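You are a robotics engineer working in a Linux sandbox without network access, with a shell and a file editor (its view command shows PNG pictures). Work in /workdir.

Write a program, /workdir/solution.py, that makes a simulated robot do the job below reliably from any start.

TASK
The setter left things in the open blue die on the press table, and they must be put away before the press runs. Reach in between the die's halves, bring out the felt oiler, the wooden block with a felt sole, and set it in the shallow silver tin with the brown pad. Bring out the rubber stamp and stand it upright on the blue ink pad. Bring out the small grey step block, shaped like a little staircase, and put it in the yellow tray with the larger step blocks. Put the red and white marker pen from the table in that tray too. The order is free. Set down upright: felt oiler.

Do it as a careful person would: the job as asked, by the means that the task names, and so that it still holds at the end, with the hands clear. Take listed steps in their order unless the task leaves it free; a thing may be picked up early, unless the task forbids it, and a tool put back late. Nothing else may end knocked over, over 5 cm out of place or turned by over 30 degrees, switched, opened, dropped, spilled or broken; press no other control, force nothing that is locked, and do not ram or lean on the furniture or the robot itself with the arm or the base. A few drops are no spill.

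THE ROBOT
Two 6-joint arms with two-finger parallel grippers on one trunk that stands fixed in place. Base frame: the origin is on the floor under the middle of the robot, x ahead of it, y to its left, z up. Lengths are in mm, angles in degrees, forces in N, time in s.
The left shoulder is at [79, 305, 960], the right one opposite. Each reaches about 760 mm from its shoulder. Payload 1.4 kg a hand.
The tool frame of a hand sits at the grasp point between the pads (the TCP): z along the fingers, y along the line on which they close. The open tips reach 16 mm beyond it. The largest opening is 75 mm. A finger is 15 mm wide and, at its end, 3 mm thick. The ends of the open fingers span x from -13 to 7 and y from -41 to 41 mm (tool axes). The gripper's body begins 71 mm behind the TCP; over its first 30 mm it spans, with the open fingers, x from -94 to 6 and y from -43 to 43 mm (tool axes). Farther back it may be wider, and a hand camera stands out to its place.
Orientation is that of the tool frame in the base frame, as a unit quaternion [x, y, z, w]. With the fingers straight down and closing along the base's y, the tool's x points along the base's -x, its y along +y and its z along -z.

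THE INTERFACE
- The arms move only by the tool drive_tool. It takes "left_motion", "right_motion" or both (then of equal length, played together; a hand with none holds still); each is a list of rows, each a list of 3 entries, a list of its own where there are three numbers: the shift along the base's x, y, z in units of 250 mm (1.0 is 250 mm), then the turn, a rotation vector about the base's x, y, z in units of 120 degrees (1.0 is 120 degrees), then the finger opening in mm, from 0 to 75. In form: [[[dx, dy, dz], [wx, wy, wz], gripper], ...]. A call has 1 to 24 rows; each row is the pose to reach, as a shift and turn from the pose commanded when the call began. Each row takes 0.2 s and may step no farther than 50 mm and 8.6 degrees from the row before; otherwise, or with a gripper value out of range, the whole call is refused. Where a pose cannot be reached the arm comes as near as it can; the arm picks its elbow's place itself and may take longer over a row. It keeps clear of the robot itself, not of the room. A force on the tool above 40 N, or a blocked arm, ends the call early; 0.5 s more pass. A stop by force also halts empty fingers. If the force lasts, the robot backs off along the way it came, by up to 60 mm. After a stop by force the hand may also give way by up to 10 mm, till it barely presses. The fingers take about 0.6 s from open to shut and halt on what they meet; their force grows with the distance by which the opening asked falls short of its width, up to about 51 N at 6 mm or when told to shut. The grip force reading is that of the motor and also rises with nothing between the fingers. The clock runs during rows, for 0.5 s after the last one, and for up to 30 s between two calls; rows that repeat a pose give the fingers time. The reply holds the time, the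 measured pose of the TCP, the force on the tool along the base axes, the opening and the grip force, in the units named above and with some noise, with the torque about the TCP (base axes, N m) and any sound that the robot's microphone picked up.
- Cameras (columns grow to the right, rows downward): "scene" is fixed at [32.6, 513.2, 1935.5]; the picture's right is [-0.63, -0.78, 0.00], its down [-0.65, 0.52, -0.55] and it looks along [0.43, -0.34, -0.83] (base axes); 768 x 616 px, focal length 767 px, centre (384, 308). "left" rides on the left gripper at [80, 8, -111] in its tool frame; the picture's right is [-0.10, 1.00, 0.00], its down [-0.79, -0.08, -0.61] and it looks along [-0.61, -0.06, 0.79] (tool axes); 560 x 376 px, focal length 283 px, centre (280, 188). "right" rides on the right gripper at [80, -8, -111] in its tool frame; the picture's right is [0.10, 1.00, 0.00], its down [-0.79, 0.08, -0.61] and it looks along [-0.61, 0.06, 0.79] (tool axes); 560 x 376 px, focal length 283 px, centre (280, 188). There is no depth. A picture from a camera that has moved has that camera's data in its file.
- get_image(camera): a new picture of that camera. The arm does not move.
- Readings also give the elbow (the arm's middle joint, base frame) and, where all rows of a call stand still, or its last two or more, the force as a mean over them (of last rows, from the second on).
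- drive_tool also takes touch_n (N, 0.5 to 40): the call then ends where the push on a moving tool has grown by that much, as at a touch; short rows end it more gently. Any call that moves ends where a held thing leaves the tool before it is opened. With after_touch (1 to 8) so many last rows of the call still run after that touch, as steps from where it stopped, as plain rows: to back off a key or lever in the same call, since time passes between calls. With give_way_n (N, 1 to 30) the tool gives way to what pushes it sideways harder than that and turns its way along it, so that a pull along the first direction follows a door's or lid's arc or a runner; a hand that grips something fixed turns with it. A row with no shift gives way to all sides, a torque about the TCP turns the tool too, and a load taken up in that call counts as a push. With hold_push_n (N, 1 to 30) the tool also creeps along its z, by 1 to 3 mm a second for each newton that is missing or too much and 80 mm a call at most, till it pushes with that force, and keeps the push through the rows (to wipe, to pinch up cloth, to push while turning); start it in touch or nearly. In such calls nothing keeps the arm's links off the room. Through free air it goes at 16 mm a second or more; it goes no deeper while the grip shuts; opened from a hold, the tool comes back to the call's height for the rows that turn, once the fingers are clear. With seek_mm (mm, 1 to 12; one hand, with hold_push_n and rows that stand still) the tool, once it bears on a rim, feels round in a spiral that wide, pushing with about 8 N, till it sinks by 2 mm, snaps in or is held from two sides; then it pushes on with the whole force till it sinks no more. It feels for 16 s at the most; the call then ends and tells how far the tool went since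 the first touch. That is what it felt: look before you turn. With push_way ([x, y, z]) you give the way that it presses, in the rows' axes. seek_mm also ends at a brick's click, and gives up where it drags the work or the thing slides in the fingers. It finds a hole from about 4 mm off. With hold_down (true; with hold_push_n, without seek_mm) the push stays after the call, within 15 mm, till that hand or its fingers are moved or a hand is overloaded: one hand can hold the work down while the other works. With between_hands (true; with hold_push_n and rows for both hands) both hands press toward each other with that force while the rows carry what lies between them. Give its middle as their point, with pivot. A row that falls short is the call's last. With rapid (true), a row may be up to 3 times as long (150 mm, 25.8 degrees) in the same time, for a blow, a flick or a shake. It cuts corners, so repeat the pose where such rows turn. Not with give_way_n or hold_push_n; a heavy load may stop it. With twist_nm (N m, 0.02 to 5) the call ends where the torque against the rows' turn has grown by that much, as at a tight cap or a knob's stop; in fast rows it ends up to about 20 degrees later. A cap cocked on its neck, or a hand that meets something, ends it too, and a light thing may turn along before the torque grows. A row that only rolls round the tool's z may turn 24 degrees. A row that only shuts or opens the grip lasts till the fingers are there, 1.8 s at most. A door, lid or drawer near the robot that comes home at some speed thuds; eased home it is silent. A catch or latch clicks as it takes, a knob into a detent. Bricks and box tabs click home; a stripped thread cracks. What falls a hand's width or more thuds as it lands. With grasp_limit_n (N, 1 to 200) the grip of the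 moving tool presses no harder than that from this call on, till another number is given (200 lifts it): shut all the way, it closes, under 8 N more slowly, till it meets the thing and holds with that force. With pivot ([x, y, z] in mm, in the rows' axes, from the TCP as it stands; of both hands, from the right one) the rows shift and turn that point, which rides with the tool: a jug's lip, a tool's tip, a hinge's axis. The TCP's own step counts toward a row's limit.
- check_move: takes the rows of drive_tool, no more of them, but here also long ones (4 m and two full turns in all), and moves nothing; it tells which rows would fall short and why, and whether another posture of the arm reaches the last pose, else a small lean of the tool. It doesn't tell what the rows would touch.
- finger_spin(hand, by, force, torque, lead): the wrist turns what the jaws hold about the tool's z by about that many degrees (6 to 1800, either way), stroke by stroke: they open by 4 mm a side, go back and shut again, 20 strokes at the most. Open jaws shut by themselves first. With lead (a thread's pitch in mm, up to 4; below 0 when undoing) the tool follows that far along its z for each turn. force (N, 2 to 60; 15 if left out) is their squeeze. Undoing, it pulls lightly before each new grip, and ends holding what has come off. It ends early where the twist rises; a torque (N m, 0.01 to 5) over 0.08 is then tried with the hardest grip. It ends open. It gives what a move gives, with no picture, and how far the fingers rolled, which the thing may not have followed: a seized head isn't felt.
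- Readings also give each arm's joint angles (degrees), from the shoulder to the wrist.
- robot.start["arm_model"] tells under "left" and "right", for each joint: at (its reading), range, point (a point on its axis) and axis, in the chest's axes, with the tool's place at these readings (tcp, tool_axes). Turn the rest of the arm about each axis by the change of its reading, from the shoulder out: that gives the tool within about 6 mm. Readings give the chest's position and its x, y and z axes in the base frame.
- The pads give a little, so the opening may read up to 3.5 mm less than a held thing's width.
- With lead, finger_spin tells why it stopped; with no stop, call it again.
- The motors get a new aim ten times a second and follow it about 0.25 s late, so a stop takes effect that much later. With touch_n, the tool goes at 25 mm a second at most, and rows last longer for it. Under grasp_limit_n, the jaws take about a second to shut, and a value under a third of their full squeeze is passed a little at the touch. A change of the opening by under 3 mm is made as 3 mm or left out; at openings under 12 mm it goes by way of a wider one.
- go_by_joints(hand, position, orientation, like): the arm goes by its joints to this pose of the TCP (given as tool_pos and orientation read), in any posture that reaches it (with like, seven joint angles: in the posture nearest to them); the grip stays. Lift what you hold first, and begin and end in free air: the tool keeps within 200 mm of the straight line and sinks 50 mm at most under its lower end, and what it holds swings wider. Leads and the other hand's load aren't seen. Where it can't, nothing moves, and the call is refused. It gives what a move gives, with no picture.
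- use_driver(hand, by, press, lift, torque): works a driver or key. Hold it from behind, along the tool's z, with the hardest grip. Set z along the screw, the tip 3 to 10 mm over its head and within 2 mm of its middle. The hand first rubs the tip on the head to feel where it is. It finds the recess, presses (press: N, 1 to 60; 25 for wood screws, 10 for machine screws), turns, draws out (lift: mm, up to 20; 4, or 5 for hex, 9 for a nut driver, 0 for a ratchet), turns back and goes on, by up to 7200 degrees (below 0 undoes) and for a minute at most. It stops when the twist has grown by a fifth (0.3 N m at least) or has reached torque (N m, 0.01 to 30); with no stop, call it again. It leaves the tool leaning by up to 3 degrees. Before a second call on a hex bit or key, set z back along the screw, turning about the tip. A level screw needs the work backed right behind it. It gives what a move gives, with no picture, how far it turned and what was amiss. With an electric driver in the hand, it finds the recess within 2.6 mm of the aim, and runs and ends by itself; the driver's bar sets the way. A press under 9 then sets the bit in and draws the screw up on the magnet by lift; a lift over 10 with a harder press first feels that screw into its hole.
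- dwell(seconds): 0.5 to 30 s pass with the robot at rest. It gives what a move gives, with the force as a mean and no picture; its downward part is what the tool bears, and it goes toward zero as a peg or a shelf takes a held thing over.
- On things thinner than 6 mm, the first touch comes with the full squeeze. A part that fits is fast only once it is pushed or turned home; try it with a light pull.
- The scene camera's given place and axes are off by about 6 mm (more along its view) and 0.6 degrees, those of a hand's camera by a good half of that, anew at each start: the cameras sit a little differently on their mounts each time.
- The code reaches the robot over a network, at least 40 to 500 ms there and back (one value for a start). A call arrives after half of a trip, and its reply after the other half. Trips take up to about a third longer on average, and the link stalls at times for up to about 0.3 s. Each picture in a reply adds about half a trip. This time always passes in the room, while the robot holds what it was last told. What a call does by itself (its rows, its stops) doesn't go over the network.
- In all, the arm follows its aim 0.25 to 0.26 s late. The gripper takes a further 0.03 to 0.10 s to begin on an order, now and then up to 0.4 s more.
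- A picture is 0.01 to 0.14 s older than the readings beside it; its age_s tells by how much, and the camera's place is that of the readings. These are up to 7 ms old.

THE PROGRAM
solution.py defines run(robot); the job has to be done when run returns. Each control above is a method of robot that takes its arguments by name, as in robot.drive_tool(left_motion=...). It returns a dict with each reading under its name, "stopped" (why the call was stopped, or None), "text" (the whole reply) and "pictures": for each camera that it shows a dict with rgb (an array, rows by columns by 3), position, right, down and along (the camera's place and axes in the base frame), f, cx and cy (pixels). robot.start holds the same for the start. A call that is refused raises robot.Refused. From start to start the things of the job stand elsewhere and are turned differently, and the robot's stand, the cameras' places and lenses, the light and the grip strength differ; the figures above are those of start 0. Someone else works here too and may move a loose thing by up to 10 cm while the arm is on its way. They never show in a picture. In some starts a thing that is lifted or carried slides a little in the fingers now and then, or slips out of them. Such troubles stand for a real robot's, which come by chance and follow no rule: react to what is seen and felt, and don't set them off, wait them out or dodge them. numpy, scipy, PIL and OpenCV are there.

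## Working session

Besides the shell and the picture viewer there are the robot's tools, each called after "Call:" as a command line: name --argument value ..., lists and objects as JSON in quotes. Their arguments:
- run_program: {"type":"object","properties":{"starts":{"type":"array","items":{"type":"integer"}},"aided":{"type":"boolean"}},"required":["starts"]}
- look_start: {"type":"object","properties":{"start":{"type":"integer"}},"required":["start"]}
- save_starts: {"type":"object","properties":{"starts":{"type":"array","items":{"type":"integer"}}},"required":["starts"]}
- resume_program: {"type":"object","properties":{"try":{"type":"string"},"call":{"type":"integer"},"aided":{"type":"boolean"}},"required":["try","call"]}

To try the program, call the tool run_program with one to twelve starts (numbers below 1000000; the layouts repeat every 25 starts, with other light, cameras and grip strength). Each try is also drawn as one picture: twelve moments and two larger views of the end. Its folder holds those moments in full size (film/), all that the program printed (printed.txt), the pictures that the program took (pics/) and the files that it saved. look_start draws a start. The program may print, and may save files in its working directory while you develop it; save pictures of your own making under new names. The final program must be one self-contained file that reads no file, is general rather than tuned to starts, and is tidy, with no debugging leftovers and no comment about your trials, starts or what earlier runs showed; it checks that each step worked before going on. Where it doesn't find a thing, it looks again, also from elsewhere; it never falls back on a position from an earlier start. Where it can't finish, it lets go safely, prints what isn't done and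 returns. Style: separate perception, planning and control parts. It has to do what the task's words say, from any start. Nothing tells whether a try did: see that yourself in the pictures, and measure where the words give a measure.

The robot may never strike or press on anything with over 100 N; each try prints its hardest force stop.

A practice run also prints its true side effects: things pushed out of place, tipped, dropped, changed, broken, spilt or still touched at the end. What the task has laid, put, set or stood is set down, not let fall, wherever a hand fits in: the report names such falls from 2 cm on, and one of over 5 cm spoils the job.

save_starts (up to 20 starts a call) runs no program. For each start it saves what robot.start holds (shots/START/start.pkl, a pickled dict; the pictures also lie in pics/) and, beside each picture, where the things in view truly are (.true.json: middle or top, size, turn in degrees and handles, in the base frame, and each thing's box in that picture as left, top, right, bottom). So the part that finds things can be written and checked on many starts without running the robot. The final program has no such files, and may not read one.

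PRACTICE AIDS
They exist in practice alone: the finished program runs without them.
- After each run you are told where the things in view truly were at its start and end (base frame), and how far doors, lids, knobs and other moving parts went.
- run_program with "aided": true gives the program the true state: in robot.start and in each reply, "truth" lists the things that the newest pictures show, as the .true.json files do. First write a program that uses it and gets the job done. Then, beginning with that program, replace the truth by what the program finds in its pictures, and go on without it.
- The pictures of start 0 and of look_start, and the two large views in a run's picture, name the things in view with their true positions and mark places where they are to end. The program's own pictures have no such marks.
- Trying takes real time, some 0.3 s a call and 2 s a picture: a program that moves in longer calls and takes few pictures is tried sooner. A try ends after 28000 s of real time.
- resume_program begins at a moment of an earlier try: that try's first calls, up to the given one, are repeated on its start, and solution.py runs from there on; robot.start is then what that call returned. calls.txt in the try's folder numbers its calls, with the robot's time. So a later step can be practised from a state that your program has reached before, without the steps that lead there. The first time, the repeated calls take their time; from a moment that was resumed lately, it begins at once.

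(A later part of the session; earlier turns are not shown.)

View /workdir/dev/a.png

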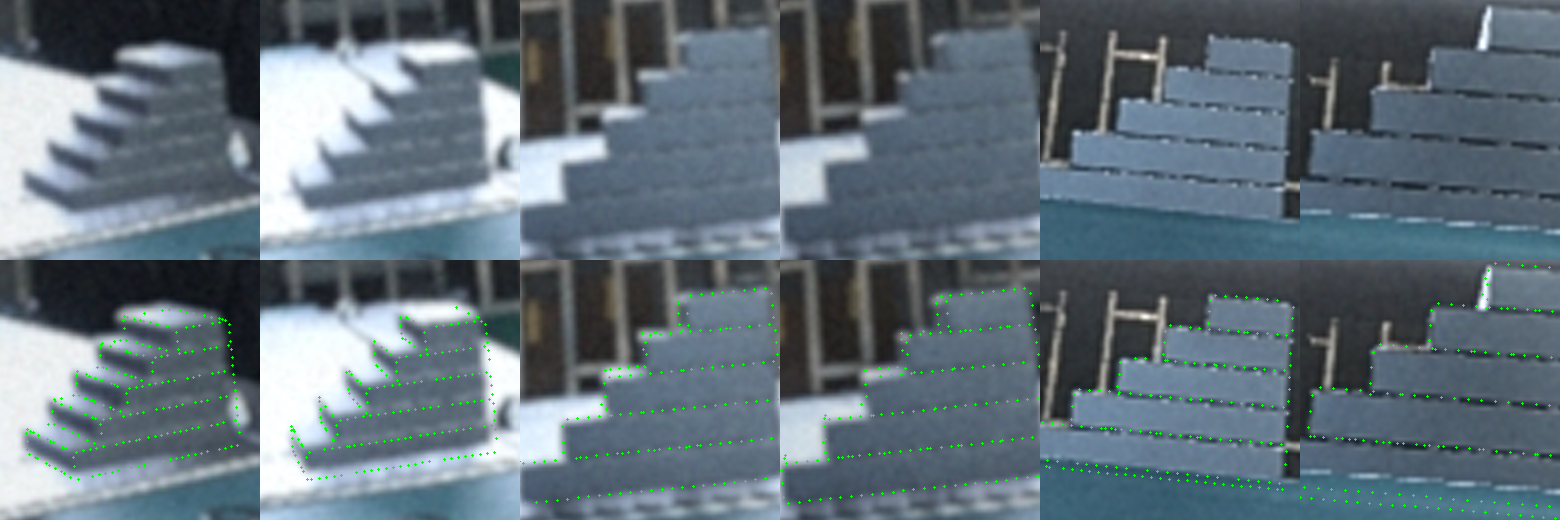

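```bash
cd /workdir; cat > solution.py <<'E'
import numpy as np
np.set_printoptions(precision=1,suppress=True,linewidth=200)
def run(robot):
    def show(r,k):
        b=[t['centre'] for t in r.get('truth') or [] if t['name']=='small step block']
        print(k,np.array(r['right_tool_pos']),np.array(r['right_joint angles']),r['right_contact_force'],r['right_torque'],b,r['stopped'],[l for l in r['text'].split('\n') if 'reach' in l or 'short' in l])
    show(robot.start,0)
    for k in range(1,11):
        r=robot.drive_tool(right_motion=[[[0,0,z/250],[0,0,0],0] for z in (5,10,10)]); show(r,10*k)
        if r['right_tool_pos'][2]>robot.start['right_tool_pos'][2]+30: break
    for k in range(2): show(robot.dwell(seconds=2),'dwell')
    print(r['text'])
E
```

```text
(no output)
```

Call:
resume_program --try "016_start36" --call 28 --aided true

```text
start 36: the program ran to its end; ended at 110 s after 9 calls; force stops 0; side effects: none; picture: runs/017_start36/film.png
truly, at the start (base frame, mm): felt oiler middle [687.0, 30.0, 1133.0], turned -90.0 degrees; oil tin top [390.0, 100.0, 904.0], turned -90.0 degrees; rubber stamp middle [690.0, -70.0, 1149.0], turned -90.0 degrees; ink pad top [398.0, -78.0, 914.0], turned 79.0 degrees; small step block middle [690.0, -180.0, 1127.0], turned -90.0 degrees; parts tray middle [410.0, -263.0, 937.0], turned -77.0 degrees; marker pen middle [486.0, 100.0, 909.0], turned -83.0 degrees; large step block middle [370.0, -311.0, 924.0], turned -78.0 degrees; oil pad tin middle [390.0, 100.0, 908.0], turned -90.0 degrees; large step block middle [353.0, -238.0, 924.0], turned -82.0 degrees; large step block middle [448.0, -293.0, 924.0], turned -70.0 degrees; clamp nut middle [612.0, 272.0, 946.0], turned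 -90.0 degrees; large step block middle [431.0, -220.0, 924.0], turned -68.0 degrees; front die strap middle [612.0, 290.0, 928.0], turned -90.0 degrees; front heel block middle [612.0, 355.0, 909.0], turned -90.0 degrees; ink pad middle [362.0, -71.0, 908.0], turned 79.0 degrees
truly, at the end (base frame, mm): felt oiler middle [687.0, 30.0, 1133.0], turned -90.0 degrees; oil tin top [390.0, 100.0, 904.0], turned -90.0 degrees; rubber stamp middle [690.0, -70.0, 1149.0], turned -90.0 degrees; ink pad top [398.0, -78.0, 914.0], turned 79.0 degrees; small step block middle [691.0, -179.0, 1159.0], turned -86.0 degrees; parts tray middle [410.0, -263.0, 937.0], turned -77.0 degrees; marker pen middle [486.0, 100.0, 909.0], turned -83.0 degrees; die lifter pad middle [830.0, -70.0, 1104.0], slid to -0.0 (shut 0.0, open 52.0); large step block middle [431.0, -220.0, 924.0], turned -68.0 degrees; clamp nut middle [750.0, -474.0, 946.0], turned -90.0 degrees; rear die strap middle [750.0, -490.0, 928.0], turned -90.0 degrees; large step block middle [353.0, -238.0, 924.0], turned -82.0 degrees; ink pad middle [362.0, -71.0, 908.0], turned 79.0 degrees
truly, parts that move: die lifter pad slides from 0 (shut) to 52 (open) mm: -0 at the start, -0 to -0 on the way, -0 at the end
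0 [ 671.6 -189.9 1151.3] [ 11.9  24.4   0.   81.3 -16.6  96.4  -0.5] [-5.3, -0.7, 0.4] [-0.01, -0.03, -0.02] [[690.0, -179.0, 1127.0]] None []
10 [ 671.  -190.2 1152. ] [ 11.9  24.5   0.   80.  -14.2  96.4  -0.5] [-7.7, -0.7, -2.4] [0.05, -0.14, -0.06] [[689.0, -179.0, 1127.0]] None []
20 [ 671.3 -190.1 1153.3] [ 11.9  24.8   0.   77.9 -11.1  96.4  -0.5] [-6.9, -1.5, -3.1] [0.05, -0.1, -0.01] [[689.0, -179.0, 1128.0]] None []
30 [ 672.1 -190.  1154.2] [11.9 25.4  0.  75.5 -7.8 96.4 -0.5] [-6.6, -0.9, -4.5] [0.04, -0.1, 0.0] [[689.0, -179.0, 1128.0]] None []
40 [ 672.  -190.1 1155.2] [11.9 25.9  0.  73.2 -4.6 96.4 -0.5] [-6.5, -1.8, -5.2] [0.07, -0.05, 0.0] [[688.0, -179.0, 1129.0]] None []
50 [ 673.2 -189.5 1166.4] [11.9 26.4  0.  70.  -1.9 96.4 -0.5] [-6.7, -1.2, -6.2] [0.02, -0.1, 0.01] [[689.0, -179.0, 1139.0]] None []
60 [ 673.6 -190.  1176.2] [11.9 26.9  0.  67.1  0.4 96.4 -0.5] [-6.2, -0.6, -6.2] [0.03, -0.06, -0.02] [[690.0, -179.0, 1149.0]] None []
70 [ 674.7 -189.7 1185.4] [11.9 27.7  0.  63.5  3.3 96.4 -0.5] [-11.4, -2.8, -9.4] [0.0, -0.06, -0.02] [[690.0, -179.0, 1159.0]] None []
dwell [ 674.7 -189.7 1185.8] [11.9 27.7  0.  63.5  3.3 96.4 -0.5] [-7.0, -1.2, -6.7] [0.04, -0.06, -0.03] [[691.0, -179.0, 1159.0]] None []
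dwell [ 674.7 -189.7 1185.9] [11.9 27.7  0.  63.5  3.3 96.4 -0.5] [-6.7, -1.5, -5.7] [0.04, -0.09, 0.02] [[691.0, -179.0, 1159.0]] None []
time_s: 104.4
left_tool_pos: [103.9, 545.8, 1014.3]
left_orientation: [-0.643, 0.765, 0.027, 0.032]
left_contact_force: [0.4, 0.5, 0.8]
left_torque: [0.0, 0.0, 0.04]
left_finger_gap: 74.9
left_gripper_force: 0.1
left_joint angles: [-79.9, 0.7, 0.0, 95.4, 79.0, 90.0, 0.2]
left_elbow: [64.0, 323.0, 1224.1]
right_tool_pos: [674.7, -189.7, 1185.4]
right_orientation: [-0.042, 0.733, 0.026, 0.678]
right_contact_force: [-11.4, -2.8, -9.4]
right_torque: [0.0, -0.06, -0.02]
right_finger_gap: 33.8
right_gripper_force: 56.0
right_joint angles: [11.9, 27.7, 0.0, 63.5, 3.3, 96.4, -0.5]
right_elbow: [200.1, -270.9, 1194.0]
right joints allow a turn about the tool's z of: [110.0, -110.0]
chest position: [0.1, 0.2, 960.1]
chest axes: [[1.0, 0.0, -0.0001], [0.0, 1.0, 0.0], [0.0001, 0.0, 1.0]]
```

```bash
cd /workdir; wc -l src/*.py; cat dev/mk.sh; cat dev/debug.py; ls; ls runs 2>/dev/null | tail -30
```

```text
   11 src/00_head.py
  256 src/10_geometry.py
  202 src/20_models.py
   76 src/30_kinematics.py
  329 src/40_perception.py
  174 src/45_search.py
  215 src/47_eyes.py
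  302 src/50_planning.py
  162 src/60_control.py
  348 src/70_task.py
 2075 total
#!/bin/bash
cd /workdir; cat src/[0-9]*.py dev/debug.py > solution.py; python -c "import ast;ast.parse(open('solution.py').read())"

import pickle, time, traceback
np.set_printoptions(precision=1, suppress=True, linewidth=200)
_S = dict(t=0, truth={}, n=0, views=[], c0=time.process_time())
_NAMES = {"yellow tray": "parts tray", "oil tin": "oil pad tin"}
_LIMIT = 1500
_LOG = open("log.txt", "w")
def log(*a):
    print(f"[{_S['n']} {_S['t']:.0f}s]", *a, file=_LOG, flush=True)
    if str(a[0]).startswith(("RESULT", "cpu")): print(*a)
def record(arm, reply, rows):
    _S["t"] = reply["time_s"]
    extra = ""
    if arm.held and _true(arm.held.shape):
        c = _true(arm.held.shape); extra = f"held {arm.pose.inward(c[0]) - arm.held.middle} z {c[0][2]} {c[1:]}"
    log("    d", arm.side[0], rows, arm.pose.p, round(np.degrees(np.arccos(-arm.pose.R[2, 2]))), "F", arm.force, "gap", arm.gap, extra)
    if reply["stopped"] or reply.get("sound") or "out of reach" in reply["text"]:
        log("  !", reply["stopped"], reply.get("sound"), [l for l in reply["text"].split("\n") if "reach" in l])
def _true(kind):
    return _S["truth"].get(_NAMES.get(kind.name, kind.name))
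def note(what, arm, kind, tool):
    log(" ", what, kind.name, "tool", arm.pose.p, "true", _true(kind), "force", arm.force)
def trace(picture, room, arm, registered, seen):
    log("  view", arm.side, registered, "err", arm.error, [(k.name.split()[-1], (room.things[k].middle - _true(k)[0]).round().tolist() if _true(k) else room.things[k].middle.round().tolist()) for k in seen])
    _S["views"].append(dict(n=_S["n"], side=arm.side, camera=(np.array(picture.camera.p), np.array(picture.camera.R)), gap=arm.gap,
        mount=(np.array(arm.mount.p), np.array(arm.mount.R)), truth=dict(_S["truth"]), seen=[k.name for k in seen],
        held=arm.held and (arm.held.shape.name, np.array(arm.held.pose.p), np.array(arm.held.pose.R)),
        bodies=[(b.shape.name, np.array(b.pose.p), np.array(b.pose.R)) for b in room.bodies()]))
class _Spy:
    def __init__(s, r): s.r = r; s.start = r.start; s.Refused = r.Refused
    def __getattr__(s, name):
        def call(**kw):
            reply = getattr(s.r, name)(**kw); _S["n"] += 1
            for t in reply.get("truth") or []:
                if "centre" in t: _S["truth"][t["name"]] = (np.array(t["centre"]), t.get("yaw"), t.get("tilt"))
            return reply
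        return call
_run = run
class _Late(BaseException): pass
def _alarm(*a): raise _Late()
def run(robot):
    import os, signal, threading
    w = threading.Timer(_LIMIT + 60, os._exit, [3]); w.daemon = True; w.start()
    try: signal.signal(signal.SIGALRM, _alarm); signal.alarm(_LIMIT)
    except Exception as e: print("no alarm", e)
    t0 = time.time()
    try: _run(_Spy(robot))
    except (Exception, _Late): print(traceback.format_exc()[-1500:])
    signal.alarm(0); w.cancel()
    log("cpu", time.process_time() - _S["c0"], "real", time.time() - t0)
    pickle.dump(_S["views"], open("views.pkl", "wb"))
dev
m0.png
m1.png
m2.png
m3.png
pics
runs
shots
solution.py
src
start0
tab.py
002_start1
004_start0
005_start0
006_start0
007_start25
008_start25
009_start0
010_start2
011_start2
012_start2
012_start4
013_start0
013_start7
014_start11
014_start15
014_start18
014_start2
015_start11
015_start15
015_start18
015_start2
016_start17
016_start20
016_start21
016_start3
016_start36
016_start8
017_start36
```

```bash
cd /workdir; cat src/70_task.py
```

```text
# ----------------------------------------------------------------------------
# The job
# ----------------------------------------------------------------------------

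HOMES = {PEN: TRAY, BLOCK: TRAY, OILER: TIN, STAMP: INK_PAD}
PARKING_HEIGHT = TABLE_HEIGHT + 115
MOST_SETBACKS = 8


def is_home(thing, home):
    """Whether a thing lies in the tray, or stands upright on the pad that is meant for it."""
    if home.shape is TRAY:
        return bool(within(thing.middle, home))
    pose, pad = home.pose.inverse() @ thing.pose, home.shape.solids[0]
    sole = pose.outward(thing.shape.corners[thing.shape.corners[:, 2] < 5])
    return bool(pose.R[2, 2] > 0.98 and abs(pose.p[2] - pad.high[2]) < 8
                and (np.abs(sole[:, :2]) < pad.high[:2] + 3).all())


def level_pose(kind, pose, bodies):
    """The pose into which a thing settles when it is let go there."""
    rest = max((rest for rest, _ in kind.rests), key=lambda rest: rest.R[2] @ pose.R[2])
    middle, R = pose.outward(kind.middle), pose.R @ rest.R.T
    places = level_places(bodies)
    places = places[np.linalg.norm((places - middle)[:, :2], axis=1) < 30]
    bottom = pose.outward(kind.corners)[:, 2].min()
    level = places[np.abs(places[:, 2] - bottom).argmin(), 2] if len(places) else bottom
    return Pose([*middle[:2], level], about_z(heading(R[:, 0]))) @ rest


class Job:
    def __init__(self, robot):
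        self.arms = [Arm(robot, side) for side in ("left", "right")]
        self.eyes = Eyes(robot, self.arms)
        self.room = self.planner = None

    # -- moving about

    def parking_joints(self, arm):
        """A posture with the hand swung out to the side, out of the scene camera's way."""
        yaw = 80 * arm.mirror
        place = (arm.linkage.points[0] + 250 * about_z(yaw)[:, 0]) * (1, 1, 0) + PARKING_HEIGHT * UP
        return arm.joints_for(Pose(place, pointing(5, yaw)))

    def travel(self, arm, joints):
        path = self.planner.route(arm, joints)
        if path is None:
            raise Setback(f"there is no free way for the {arm.side} arm")
        arm.follow(path, 0.7 if arm.held else 1.0)

    def park(self, arms):
        for arm in arms:
            if not arm.parked:
                self.travel(arm, self.parking_joints(arm))
                arm.parked = True

    def go(self, arm, pose):
        """Bring a hand to a pose in free air, with the other arm out of its way."""
        self.park([other for other in self.arms if other is not arm])
        self.travel(arm, arm.joints_for(pose))
        arm.settle(pose, 12)

    # -- looking

    def prepare(self):
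        """Swing the arms aside, learn how the cameras sit, and find what is in view."""
        for arm in self.arms:
            if arm.gap < FULL_OPENING - 2:
                arm.set_fingers(FULL_OPENING)
            if arm.pose.p[2] < PARKING_HEIGHT - 10:
                arm.slide(arm.pose.shifted((PARKING_HEIGHT - arm.pose.p[2]) * UP), pace=1.0)
            self.eyes.learn_mount(arm)
            arm.follow(np.linspace(arm.joints, self.parking_joints(arm), 20))
            arm.parked = True
            if arm.mount_quality < 0.7:
                self.eyes.learn_mount(arm)
        if not any(self.eyes.find_press() for _ in range(3)):
            raise Setback("the press is not in view")
        self.room = self.eyes.room
        self.planner = Planner(self.room, self.arms)
        self.eyes.look_over_scene([kind for kind in LOOSE if kind is not BLOCK])

    def look_at(self, target, wanted, skip=0):
        """Point a hand's camera at a place; gives the match of the wanted thing there."""
        views = self.planner.viewpoints(target, wanted)
        if not views:
            return NO_MATCH
        arm, pose = views[min(skip, len(views) - 1)]
        self.go(arm, pose)
        return self.eyes.look_from_hand(arm, [wanted], target).get(wanted, NO_MATCH)

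    def locate(self, kind):
        """Find a thing: where it was last, else by the scene camera, else on a tour."""
        def certain(result):
            if result.good and result.quality < (0.68 if kind.key else SURE):
                result = self.look_at(self.room.things[kind].middle, kind, 4)
            if not result.good:
                self.room.things.pop(kind, None)
            return result.good

        press, last = self.room.press.pose, self.room.last_places.get(kind)
        die = press.outward(grid([95], (-100, 0, 100), [DIE_HEIGHT + 20]))
        table = press.outward(grid((-90, -220), range(-480, 481, 160), [15]))
        first = [last] if last is not None else die if kind in (BLOCK, OILER, STAMP) else []
        if any(certain(self.look_at(place, kind)) for place in first):
            return
        self.park([arm for arm in self.arms if not arm.held])
        if certain(self.eyes.look_over_scene([kind]).get(kind, NO_MATCH)):
            return
        self.room.handled.add(kind)
        tour = np.vstack([die, table] if kind in CARRIED else [table])
        tour = tour[np.argsort(np.linalg.norm(tour - (die[1] if last is None else last), axis=1))]
        if not any(certain(self.look_at(place, kind)) for place in tour):
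            raise Hopeless(f"the {kind.name} is nowhere to be seen")

    # -- handling

    def aim(self, arm, kind, grip):
        """Bring the open hand before a thing, looking at it on the way; gives the pose to grip in."""
        planned = self.room.things[kind].pose
        tool = planned @ kind.grips[grip]
        arm.opening = kind.opening(kind.widths[grip])
        seen = False
        for lookout in self.planner.lookouts(arm, self.room.things[kind], tool) + [None]:
            self.go(arm, backed_off(tool) if lookout is None else lookout)
            seen |= kind in self.eyes.look_from_hand(arm, [kind])
            if kind not in self.room.things or (lookout is None and not seen):
                self.room.forget(kind)
                raise Setback(f"the {kind.name} is not where it was")
            pose = self.room.things[kind].pose
            distance, angle = planned.apart(pose)
            if distance > 20 or angle > 12:
                raise Setback(f"the {kind.name} lies otherwise than was planned for")
            tool = pose @ kind.grips[grip]
        return tool

    def pick(self, arm, kind, grip):
        """Take a thing with the given grip and draw it out into free air."""
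        tool, width = self.aim(arm, kind, grip), kind.widths[grip]
        arm.settle(backed_off(tool, 0.55))
        self.room.handled.add(kind)
        if kind is PEN:
            arm.settle(backed_off(tool, 0.14), 3)
            arm.lower(tool, 8)
        else:
            arm.settle(tool)
        note("grip", arm, kind, tool)
        arm.set_fingers(0, grasp_limit_n=kind.squeeze)
        log("  gap", arm.gap, width)
        if not max(8, width - 19) < arm.gap < width + 19:
            raise Setback(f"the fingers missed the {kind.name}")
        tool = arm.pose
        held = tool.inverse() @ self.room.things.pop(kind).pose
        arm.held = Body(kind, held.shifted(-(held @ kind.grips[grip]).p[1] * LEFT))
        arm.lift(12)
        arm.settle(backed_off(tool), 10)

    def placing(self, arm, goals, wish=None):
        """The best tool pose at which the held thing rests at one of the goals, with its set."""
        nods = np.array([0, -4, 4, -8, 8])
        grips = arm.held.pose.inverse() @ Pose(R=turns(LEFT, nods))
        for places in (places for places in goals if len(places.poses)):
            if wish is not None:
                distance, angle = (wish @ arm.held.pose).apart(places.poses)
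                places = places._replace(costs=places.costs + np.minimum((distance + angle) / 6, 14))
            for option in self.planner.placings(arm, arm.held.shape, grips, (nods / 2) ** 2, places, arm.gap):
                log("  placing", places.free, round(option.cost, 1), option.place.p, nods[option.grip], arm.joints_for(option.place @ grips[option.grip]))
                return option.place @ grips[option.grip], places
        return None, None

    def put_down(self, arm, find_goals, look):
        """Carry the held thing over one of the goals, look again, and set it down.

        Tells whether there was a place for it.
        """
        tool, places = self.placing(arm, find_goals())
        for _ in range(4):
            if tool is None:
                return False
            self.go(arm, tool.shifted(places.hover * UP))
            look()
            before, (tool, places) = tool, self.placing(arm, find_goals(), tool)
            if tool is not None and np.less(before.apart(tool), (30, 20)).all():
                break
        else:
            raise Setback(f"the place for the {arm.held.shape.name} keeps changing")
        arm.settle(tool.shifted(places.hover * UP), 4)
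        arm.settle(tool.shifted((places.hover - 42) * UP))
        if arm.lower(tool, 14) > places.drop:
            raise Setback(f"something is in the way of the {arm.held.shape.name}")
        self.release(arm)
        return True

    def release(self, arm):
        kind, tool = arm.held.shape, arm.pose
        note("release", arm, kind, arm.pose)
        self.room.put(kind, level_pose(kind, tool @ arm.held.pose, self.room.bodies()))
        arm.held = None
        arm.set_fingers(min(FULL_OPENING, arm.gap + RELEASE_PLAY + 3))
        arm.slide(backed_off(tool), pace=0.45)
        arm.set_fingers(FULL_OPENING)

    def carry_home(self, arm):
        """Set the held thing down in its home and look at it; tells whether the grip allowed that."""
        kind = arm.held.shape
        home = HOMES[kind]

        def look():
            if home not in self.eyes.look_from_hand(arm, [home]):
                self.room.forget(home)
                self.locate(home)

        if not self.put_down(arm, lambda: self.planner.goals(kind, home), look):
            return False
        if home is TRAY:
            self.eyes.look_from_hand(arm)
        elif kind not in self.eyes.look_from_hand(arm, [kind]):
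            self.room.forget(kind)
        return True

    def carry_aside(self, arm, wish):
        """Set the held thing down on the free table, as like the wished pose as may be."""
        kind = arm.held.shape

        def goals():
            places = self.planner.waysides(kind, wish.p)
            distance, angle = wish.apart(places.poses)
            return [places._replace(costs=places.costs + distance / 15 + angle / 8)]

        def look():
            self.eyes.look_from_hand(arm)
            self.eyes.look_over_scene()

        if not self.put_down(arm, goals, look):
            raise Setback(f"there is no room to set the {kind.name} down")

    def withdraw(self, arm):
        """Draw a hand that is among the things back into free air."""
        if not arm.held and arm.opening < 10:
            arm.set_fingers(min(FULL_OPENING, arm.gap + 30))
        if not self.planner.is_free(arm, arm.pose, 12):
            for pose in (backed_off(arm.pose), arm.pose.shifted(50 * UP), backed_off(arm.pose, 0.5)):
                if np.isfinite(strain(arm, arm.joints_for(pose))):
                    arm.slide(pose)
                    break
        if not arm.held and arm.opening < FULL_OPENING:
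            arm.set_fingers(FULL_OPENING)

    # -- the steps of the job

    def is_done(self, kind):
        things = self.room.things
        return kind in things and HOMES[kind] in things and is_home(things[kind], things[HOMES[kind]])

    def advance(self, kind):
        """Take the next step that brings a thing nearer to its home."""
        home = HOMES[kind]
        if home not in self.room.things:
            return self.locate(home)
        for arm in self.arms:
            if arm.held:
                return self.carry_home(arm) or self.carry_aside(arm, Pose(self.room.things[home].pose.p))
        if kind not in self.room.things:
            return self.locate(kind)
        thing, goals = self.room.things[kind], self.planner.goals(kind, home)
        for stops in range(3):
            move = self.planner.first_move(thing, goals, stops)
            if move:
                break
        else:
            self.room.forget(kind)
            raise Setback(f"no grip brings the {kind.name} to the {home.name}")
        log("PLAN", kind.name, stops, move.arm.side, round(move.cost, 1), move.place.p,
            move.arm.joints_for(thing.pose @ kind.grips[move.grip]), move.arm.joints_for(move.place @ kind.grips[move.grip]))
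        self.pick(move.arm, kind, move.grip)
        if stops:
            self.carry_aside(move.arm, move.place)

    def put_away(self, kind):
        """Bring one thing to its home, over stops on the table where one grip won't do."""
        setbacks = 0
        for _ in range(MOST_SETBACKS + 10):
            if self.is_done(kind) or setbacks > MOST_SETBACKS:
                break
            try:
                self.advance(kind)
            except Setback as setback:
                print(f"Setback: {setback}.")
                log("SETBACK", setback)
                setbacks += MOST_SETBACKS / 2 if isinstance(setback, Hopeless) else 1
                self.recover(kind)
        self.empty_hands()
        log("RESULT", kind.name, self.is_done(kind))

    def recover(self, kind):
        for arm in self.arms:
            if not arm.parked:
                with contextlib.suppress(Setback):
                    self.withdraw(arm)
            if arm.lost_at is not None:
                self.room.last_places[kind], arm.lost_at = self.planner.below(arm.lost_at), None

    def empty_hands(self):
        """Set down whatever is still held, wherever that can be done."""
        for arm in self.arms:
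            for _ in range(2):
                if arm.held:
                    with contextlib.suppress(Setback):
                        self.carry_aside(arm, Pose(self.planner.below(arm.pose.p)))
            if arm.held:
                with contextlib.suppress(Setback):
                    arm.lower(arm.pose.shifted((TABLE_HEIGHT - arm.pose.p[2]) * UP), 0)
                with contextlib.suppress(Setback):
                    if arm.held:
                        self.release(arm)

    def review(self):
        """Park the hands and check the places of all things in the scene picture."""
        for arm in self.arms:
            for _ in range(3):
                try:
                    self.park([arm])
                except Setback:
                    with contextlib.suppress(Setback):
                        self.withdraw(arm)
        self.eyes.look_over_scene()
        return [kind for kind in CARRIED if not self.is_done(kind)]


def run(robot):
    job = Job(robot)
    try:
        job.prepare()
    except Setback as setback:
        print(f"Nothing is done: {setback}.")
        return
    left = CARRIED
    for _ in range(2):
        for kind in left:
            job.put_away(kind)
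        left = job.review()
        if not left:
            print("All four things are put away.")
            break
    for kind in left:
        print(f"Not done: the {kind.name} is not in its place, the {HOMES[kind].name}.")
```

```bash
cd /workdir; cat src/60_control.py
```

```text
# ----------------------------------------------------------------------------
# Control: driving one arm and its fingers
# ----------------------------------------------------------------------------

class Setback(Exception):
    """A step did not work out."""


class Hopeless(Setback):
    """A step failed in every way that there is to take it."""


class Arm:
    """One arm. error holds what the pictures tell of its joints' offsets and its shift."""

    ROW_LENGTH, ROW_ANGLE, MOST_ROWS = 38.0, 6.8, 22

    def __init__(self, robot, side):
        self.robot, self.side, self.mirror = robot, side, 1 if side == "left" else -1
        chest = Pose(robot.start["chest position"], np.array(robot.start["chest axes"]).T)
        self.linkage = Linkage(robot.start["arm_model"][side], chest)
        self.error, self.covariance = np.zeros(9), np.diag([1.5] + [1.7] * 5 + [7, 7, 3]) ** 2
        self.mount = self.stated_mount = self.held = self.lost_at = None
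        self.mount_quality, self.opening, self.parked = -1.0, FULL_OPENING, False
        self._note(robot.start)
        self.last_seen = self.reading

    def _note(self, reply):
        self.reading = np.array(reply[f"{self.side}_joint angles"])[JOINTS]
        self.gap = float(np.clip(reply[f"{self.side}_finger_gap"], 0, FULL_OPENING))
        self.force = np.array(reply[f"{self.side}_contact_force"])

    @property
    def joints(self):
        return self.reading + self.error[:6]

    @property
    def pose(self):
        return self.pose_at(self.joints)

    def pose_at(self, joints):
        return self.linkage.forward(joints).shifted(self.error[6:])

    def joints_for(self, poses):
        return self.linkage.inverse(poses.shifted(-self.error[6:]))

    def balls(self):
        """Balls that fill the hand and what it holds, in the tool frame."""
        if not self.held:
            return hand_balls(self.gap)
        skin = self.held.pose.outward(self.held.shape.skin[::2])
        return np.vstack([hand_balls(self.gap), np.c_[skin, np.full(len(skin), 3.0)]])

    def balls_at(self, joints, hand):
        middles, radii = self.linkage.balls(joints, hand)
        return middles + self.error[6:], radii

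    def note_camera(self, stated):
        """Take the posture from a picture; gives how far the camera has crept since."""
        crept = np.linalg.norm((self.linkage.forward(self.reading) @ self.stated_mount).p - stated.p)
        self.reading = self.linkage.inverse(stated @ self.stated_mount.inverse())
        return crept

    def camera_guess(self):
        """The camera's pose; it grows less sure as the arm moves between pictures."""
        doubt = 0.25 + 0.75 * ramp(np.abs(self.reading - self.last_seen).max(), 0, 60)
        self.covariance = self.covariance + np.diag(doubt * np.array([0.6] * 6 + [1.5] * 3)) ** 2
        self.last_seen, camera = self.reading, self.pose @ self.mount
        twists = np.vstack([self.linkage.twists(self.joints, camera.p - self.error[6:]), np.eye(3, 6)])
        return Guess(camera, twists, self.covariance)

    def correct(self, change, covariance):
        self.error, self.covariance = self.error + change, covariance

    def rest(self, seconds):
        self._note(self.robot.dwell(seconds=seconds))

    def _drive(self, shifts, spins, **options):
        """One call; tells whether it ran to its end, or else stopped at a touch."""
        rows = [[(shift / 250).tolist(), (spin / 120).tolist(), float(self.opening)]
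                for shift, spin in zip(shifts, spins)]
        try:
            reply = self.robot.drive_tool(**{f"{self.side}_motion": rows}, **options)
        except self.robot.Refused as refusal:
            raise Setback(f"the robot refused a move ({refusal})") from None
        self._note(reply)
        record(self, reply, len(rows))
        if self.held and self.gap < 8:
            lost, self.held, self.lost_at = self.held.shape, None, self.pose.p
            raise Setback(f"the {lost.name} slipped out of the fingers")
        if reply["stopped"] and "touch_n" in options and "as was asked" in reply["stopped"]:
            return False
        if reply["stopped"]:
            raise Setback(f"the {self.side} arm was stopped ({reply['stopped']})")
        return True

    def follow(self, path, pace=1.0, **options):
        """Go along a path of joint angles, easing in and out of every call."""
        self.parked = False
        path = path - self.error[:6]
        poses = self.linkage.forward(path)
        steps = poses[:-1].inverse() @ poses[1:]
        lengths, angles = Pose().apart(steps)
        effort = np.r_[0, np.maximum(lengths / self.ROW_LENGTH, angles / self.ROW_ANGLE).cumsum()]
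        rows = max(2.0, effort[-1] * np.pi / 2 / pace + 1)
        calls = int(np.ceil(rows / self.MOST_ROWS))
        eased = (1 - np.cos(np.linspace(0, np.pi, int(np.ceil(rows / calls)) + 1))) / 2
        for call in range(calls):
            marks = effort[-1] * (call + np.r_[eased, 1, 1]) / calls
            poses = self.linkage.forward(np.transpose([np.interp(marks, effort, angle) for angle in path.T]))
            if not self._drive(*poses[0].offset(poses[1:]), **options):
                return False
        return True

    def slide(self, target, pace=0.6, **options):
        """Move the tool in a straight line."""
        start = self.pose
        shift, spin = start.offset(target)
        shares = np.linspace(0, 1, 9)
        path = self.joints_for(Pose(start.p + shares[:, None] * shift,
                                    np.array([turn(share * spin) for share in shares]) @ start.R))
        path = path[np.logical_and.accumulate(np.isfinite(path).all(1))]
        if len(path) < 2:
            raise Setback(f"the {self.side} arm cannot reach that far")
        return self.follow(path, pace, **options)

    def settle(self, target, within=2.5):
        """Go to the target and work off what the soft joints leave between it and the tool."""
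        for _ in range(5):
            distance, angle = self.pose.apart(target)
            if distance < within and angle < within:
                break
            self.slide(target)
        log("  settled", *self.pose.offset(target))
        if self.pose.apart(target)[0] > within + 10:
            raise Setback(f"the {self.side} arm does not get to its aim")

    def lift(self, height):
        """Raise the tool; a load lets the joints sag, so this may take several goes."""
        start = self.pose
        for _ in range(6):
            self.slide(raised(start, height + 8), pace=0.4)
            if self.pose.p[2] > start.p[2] + height:
                return
        raise Setback(f"the {self.side} hand does not come up")

    def lower(self, target, beyond):
        """Lower the tool until it bears on something; gives how far above the target that is."""
        for _ in range(8):
            height = self.pose.p[2]
            self.slide(target.shifted((min(height - target.p[2], 0) - 7) * UP), touch_n=14.0)
            above = self.pose.p[2] - target.p[2]
            log("  lower", round(above, 1), self.force)
            if height - self.pose.p[2] < 2 or above < -beyond:
                break
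        return above

    def set_fingers(self, opening, **options):
        self.opening = opening
        self._drive(np.zeros((3, 3)), np.zeros((3, 3)), **options)
```

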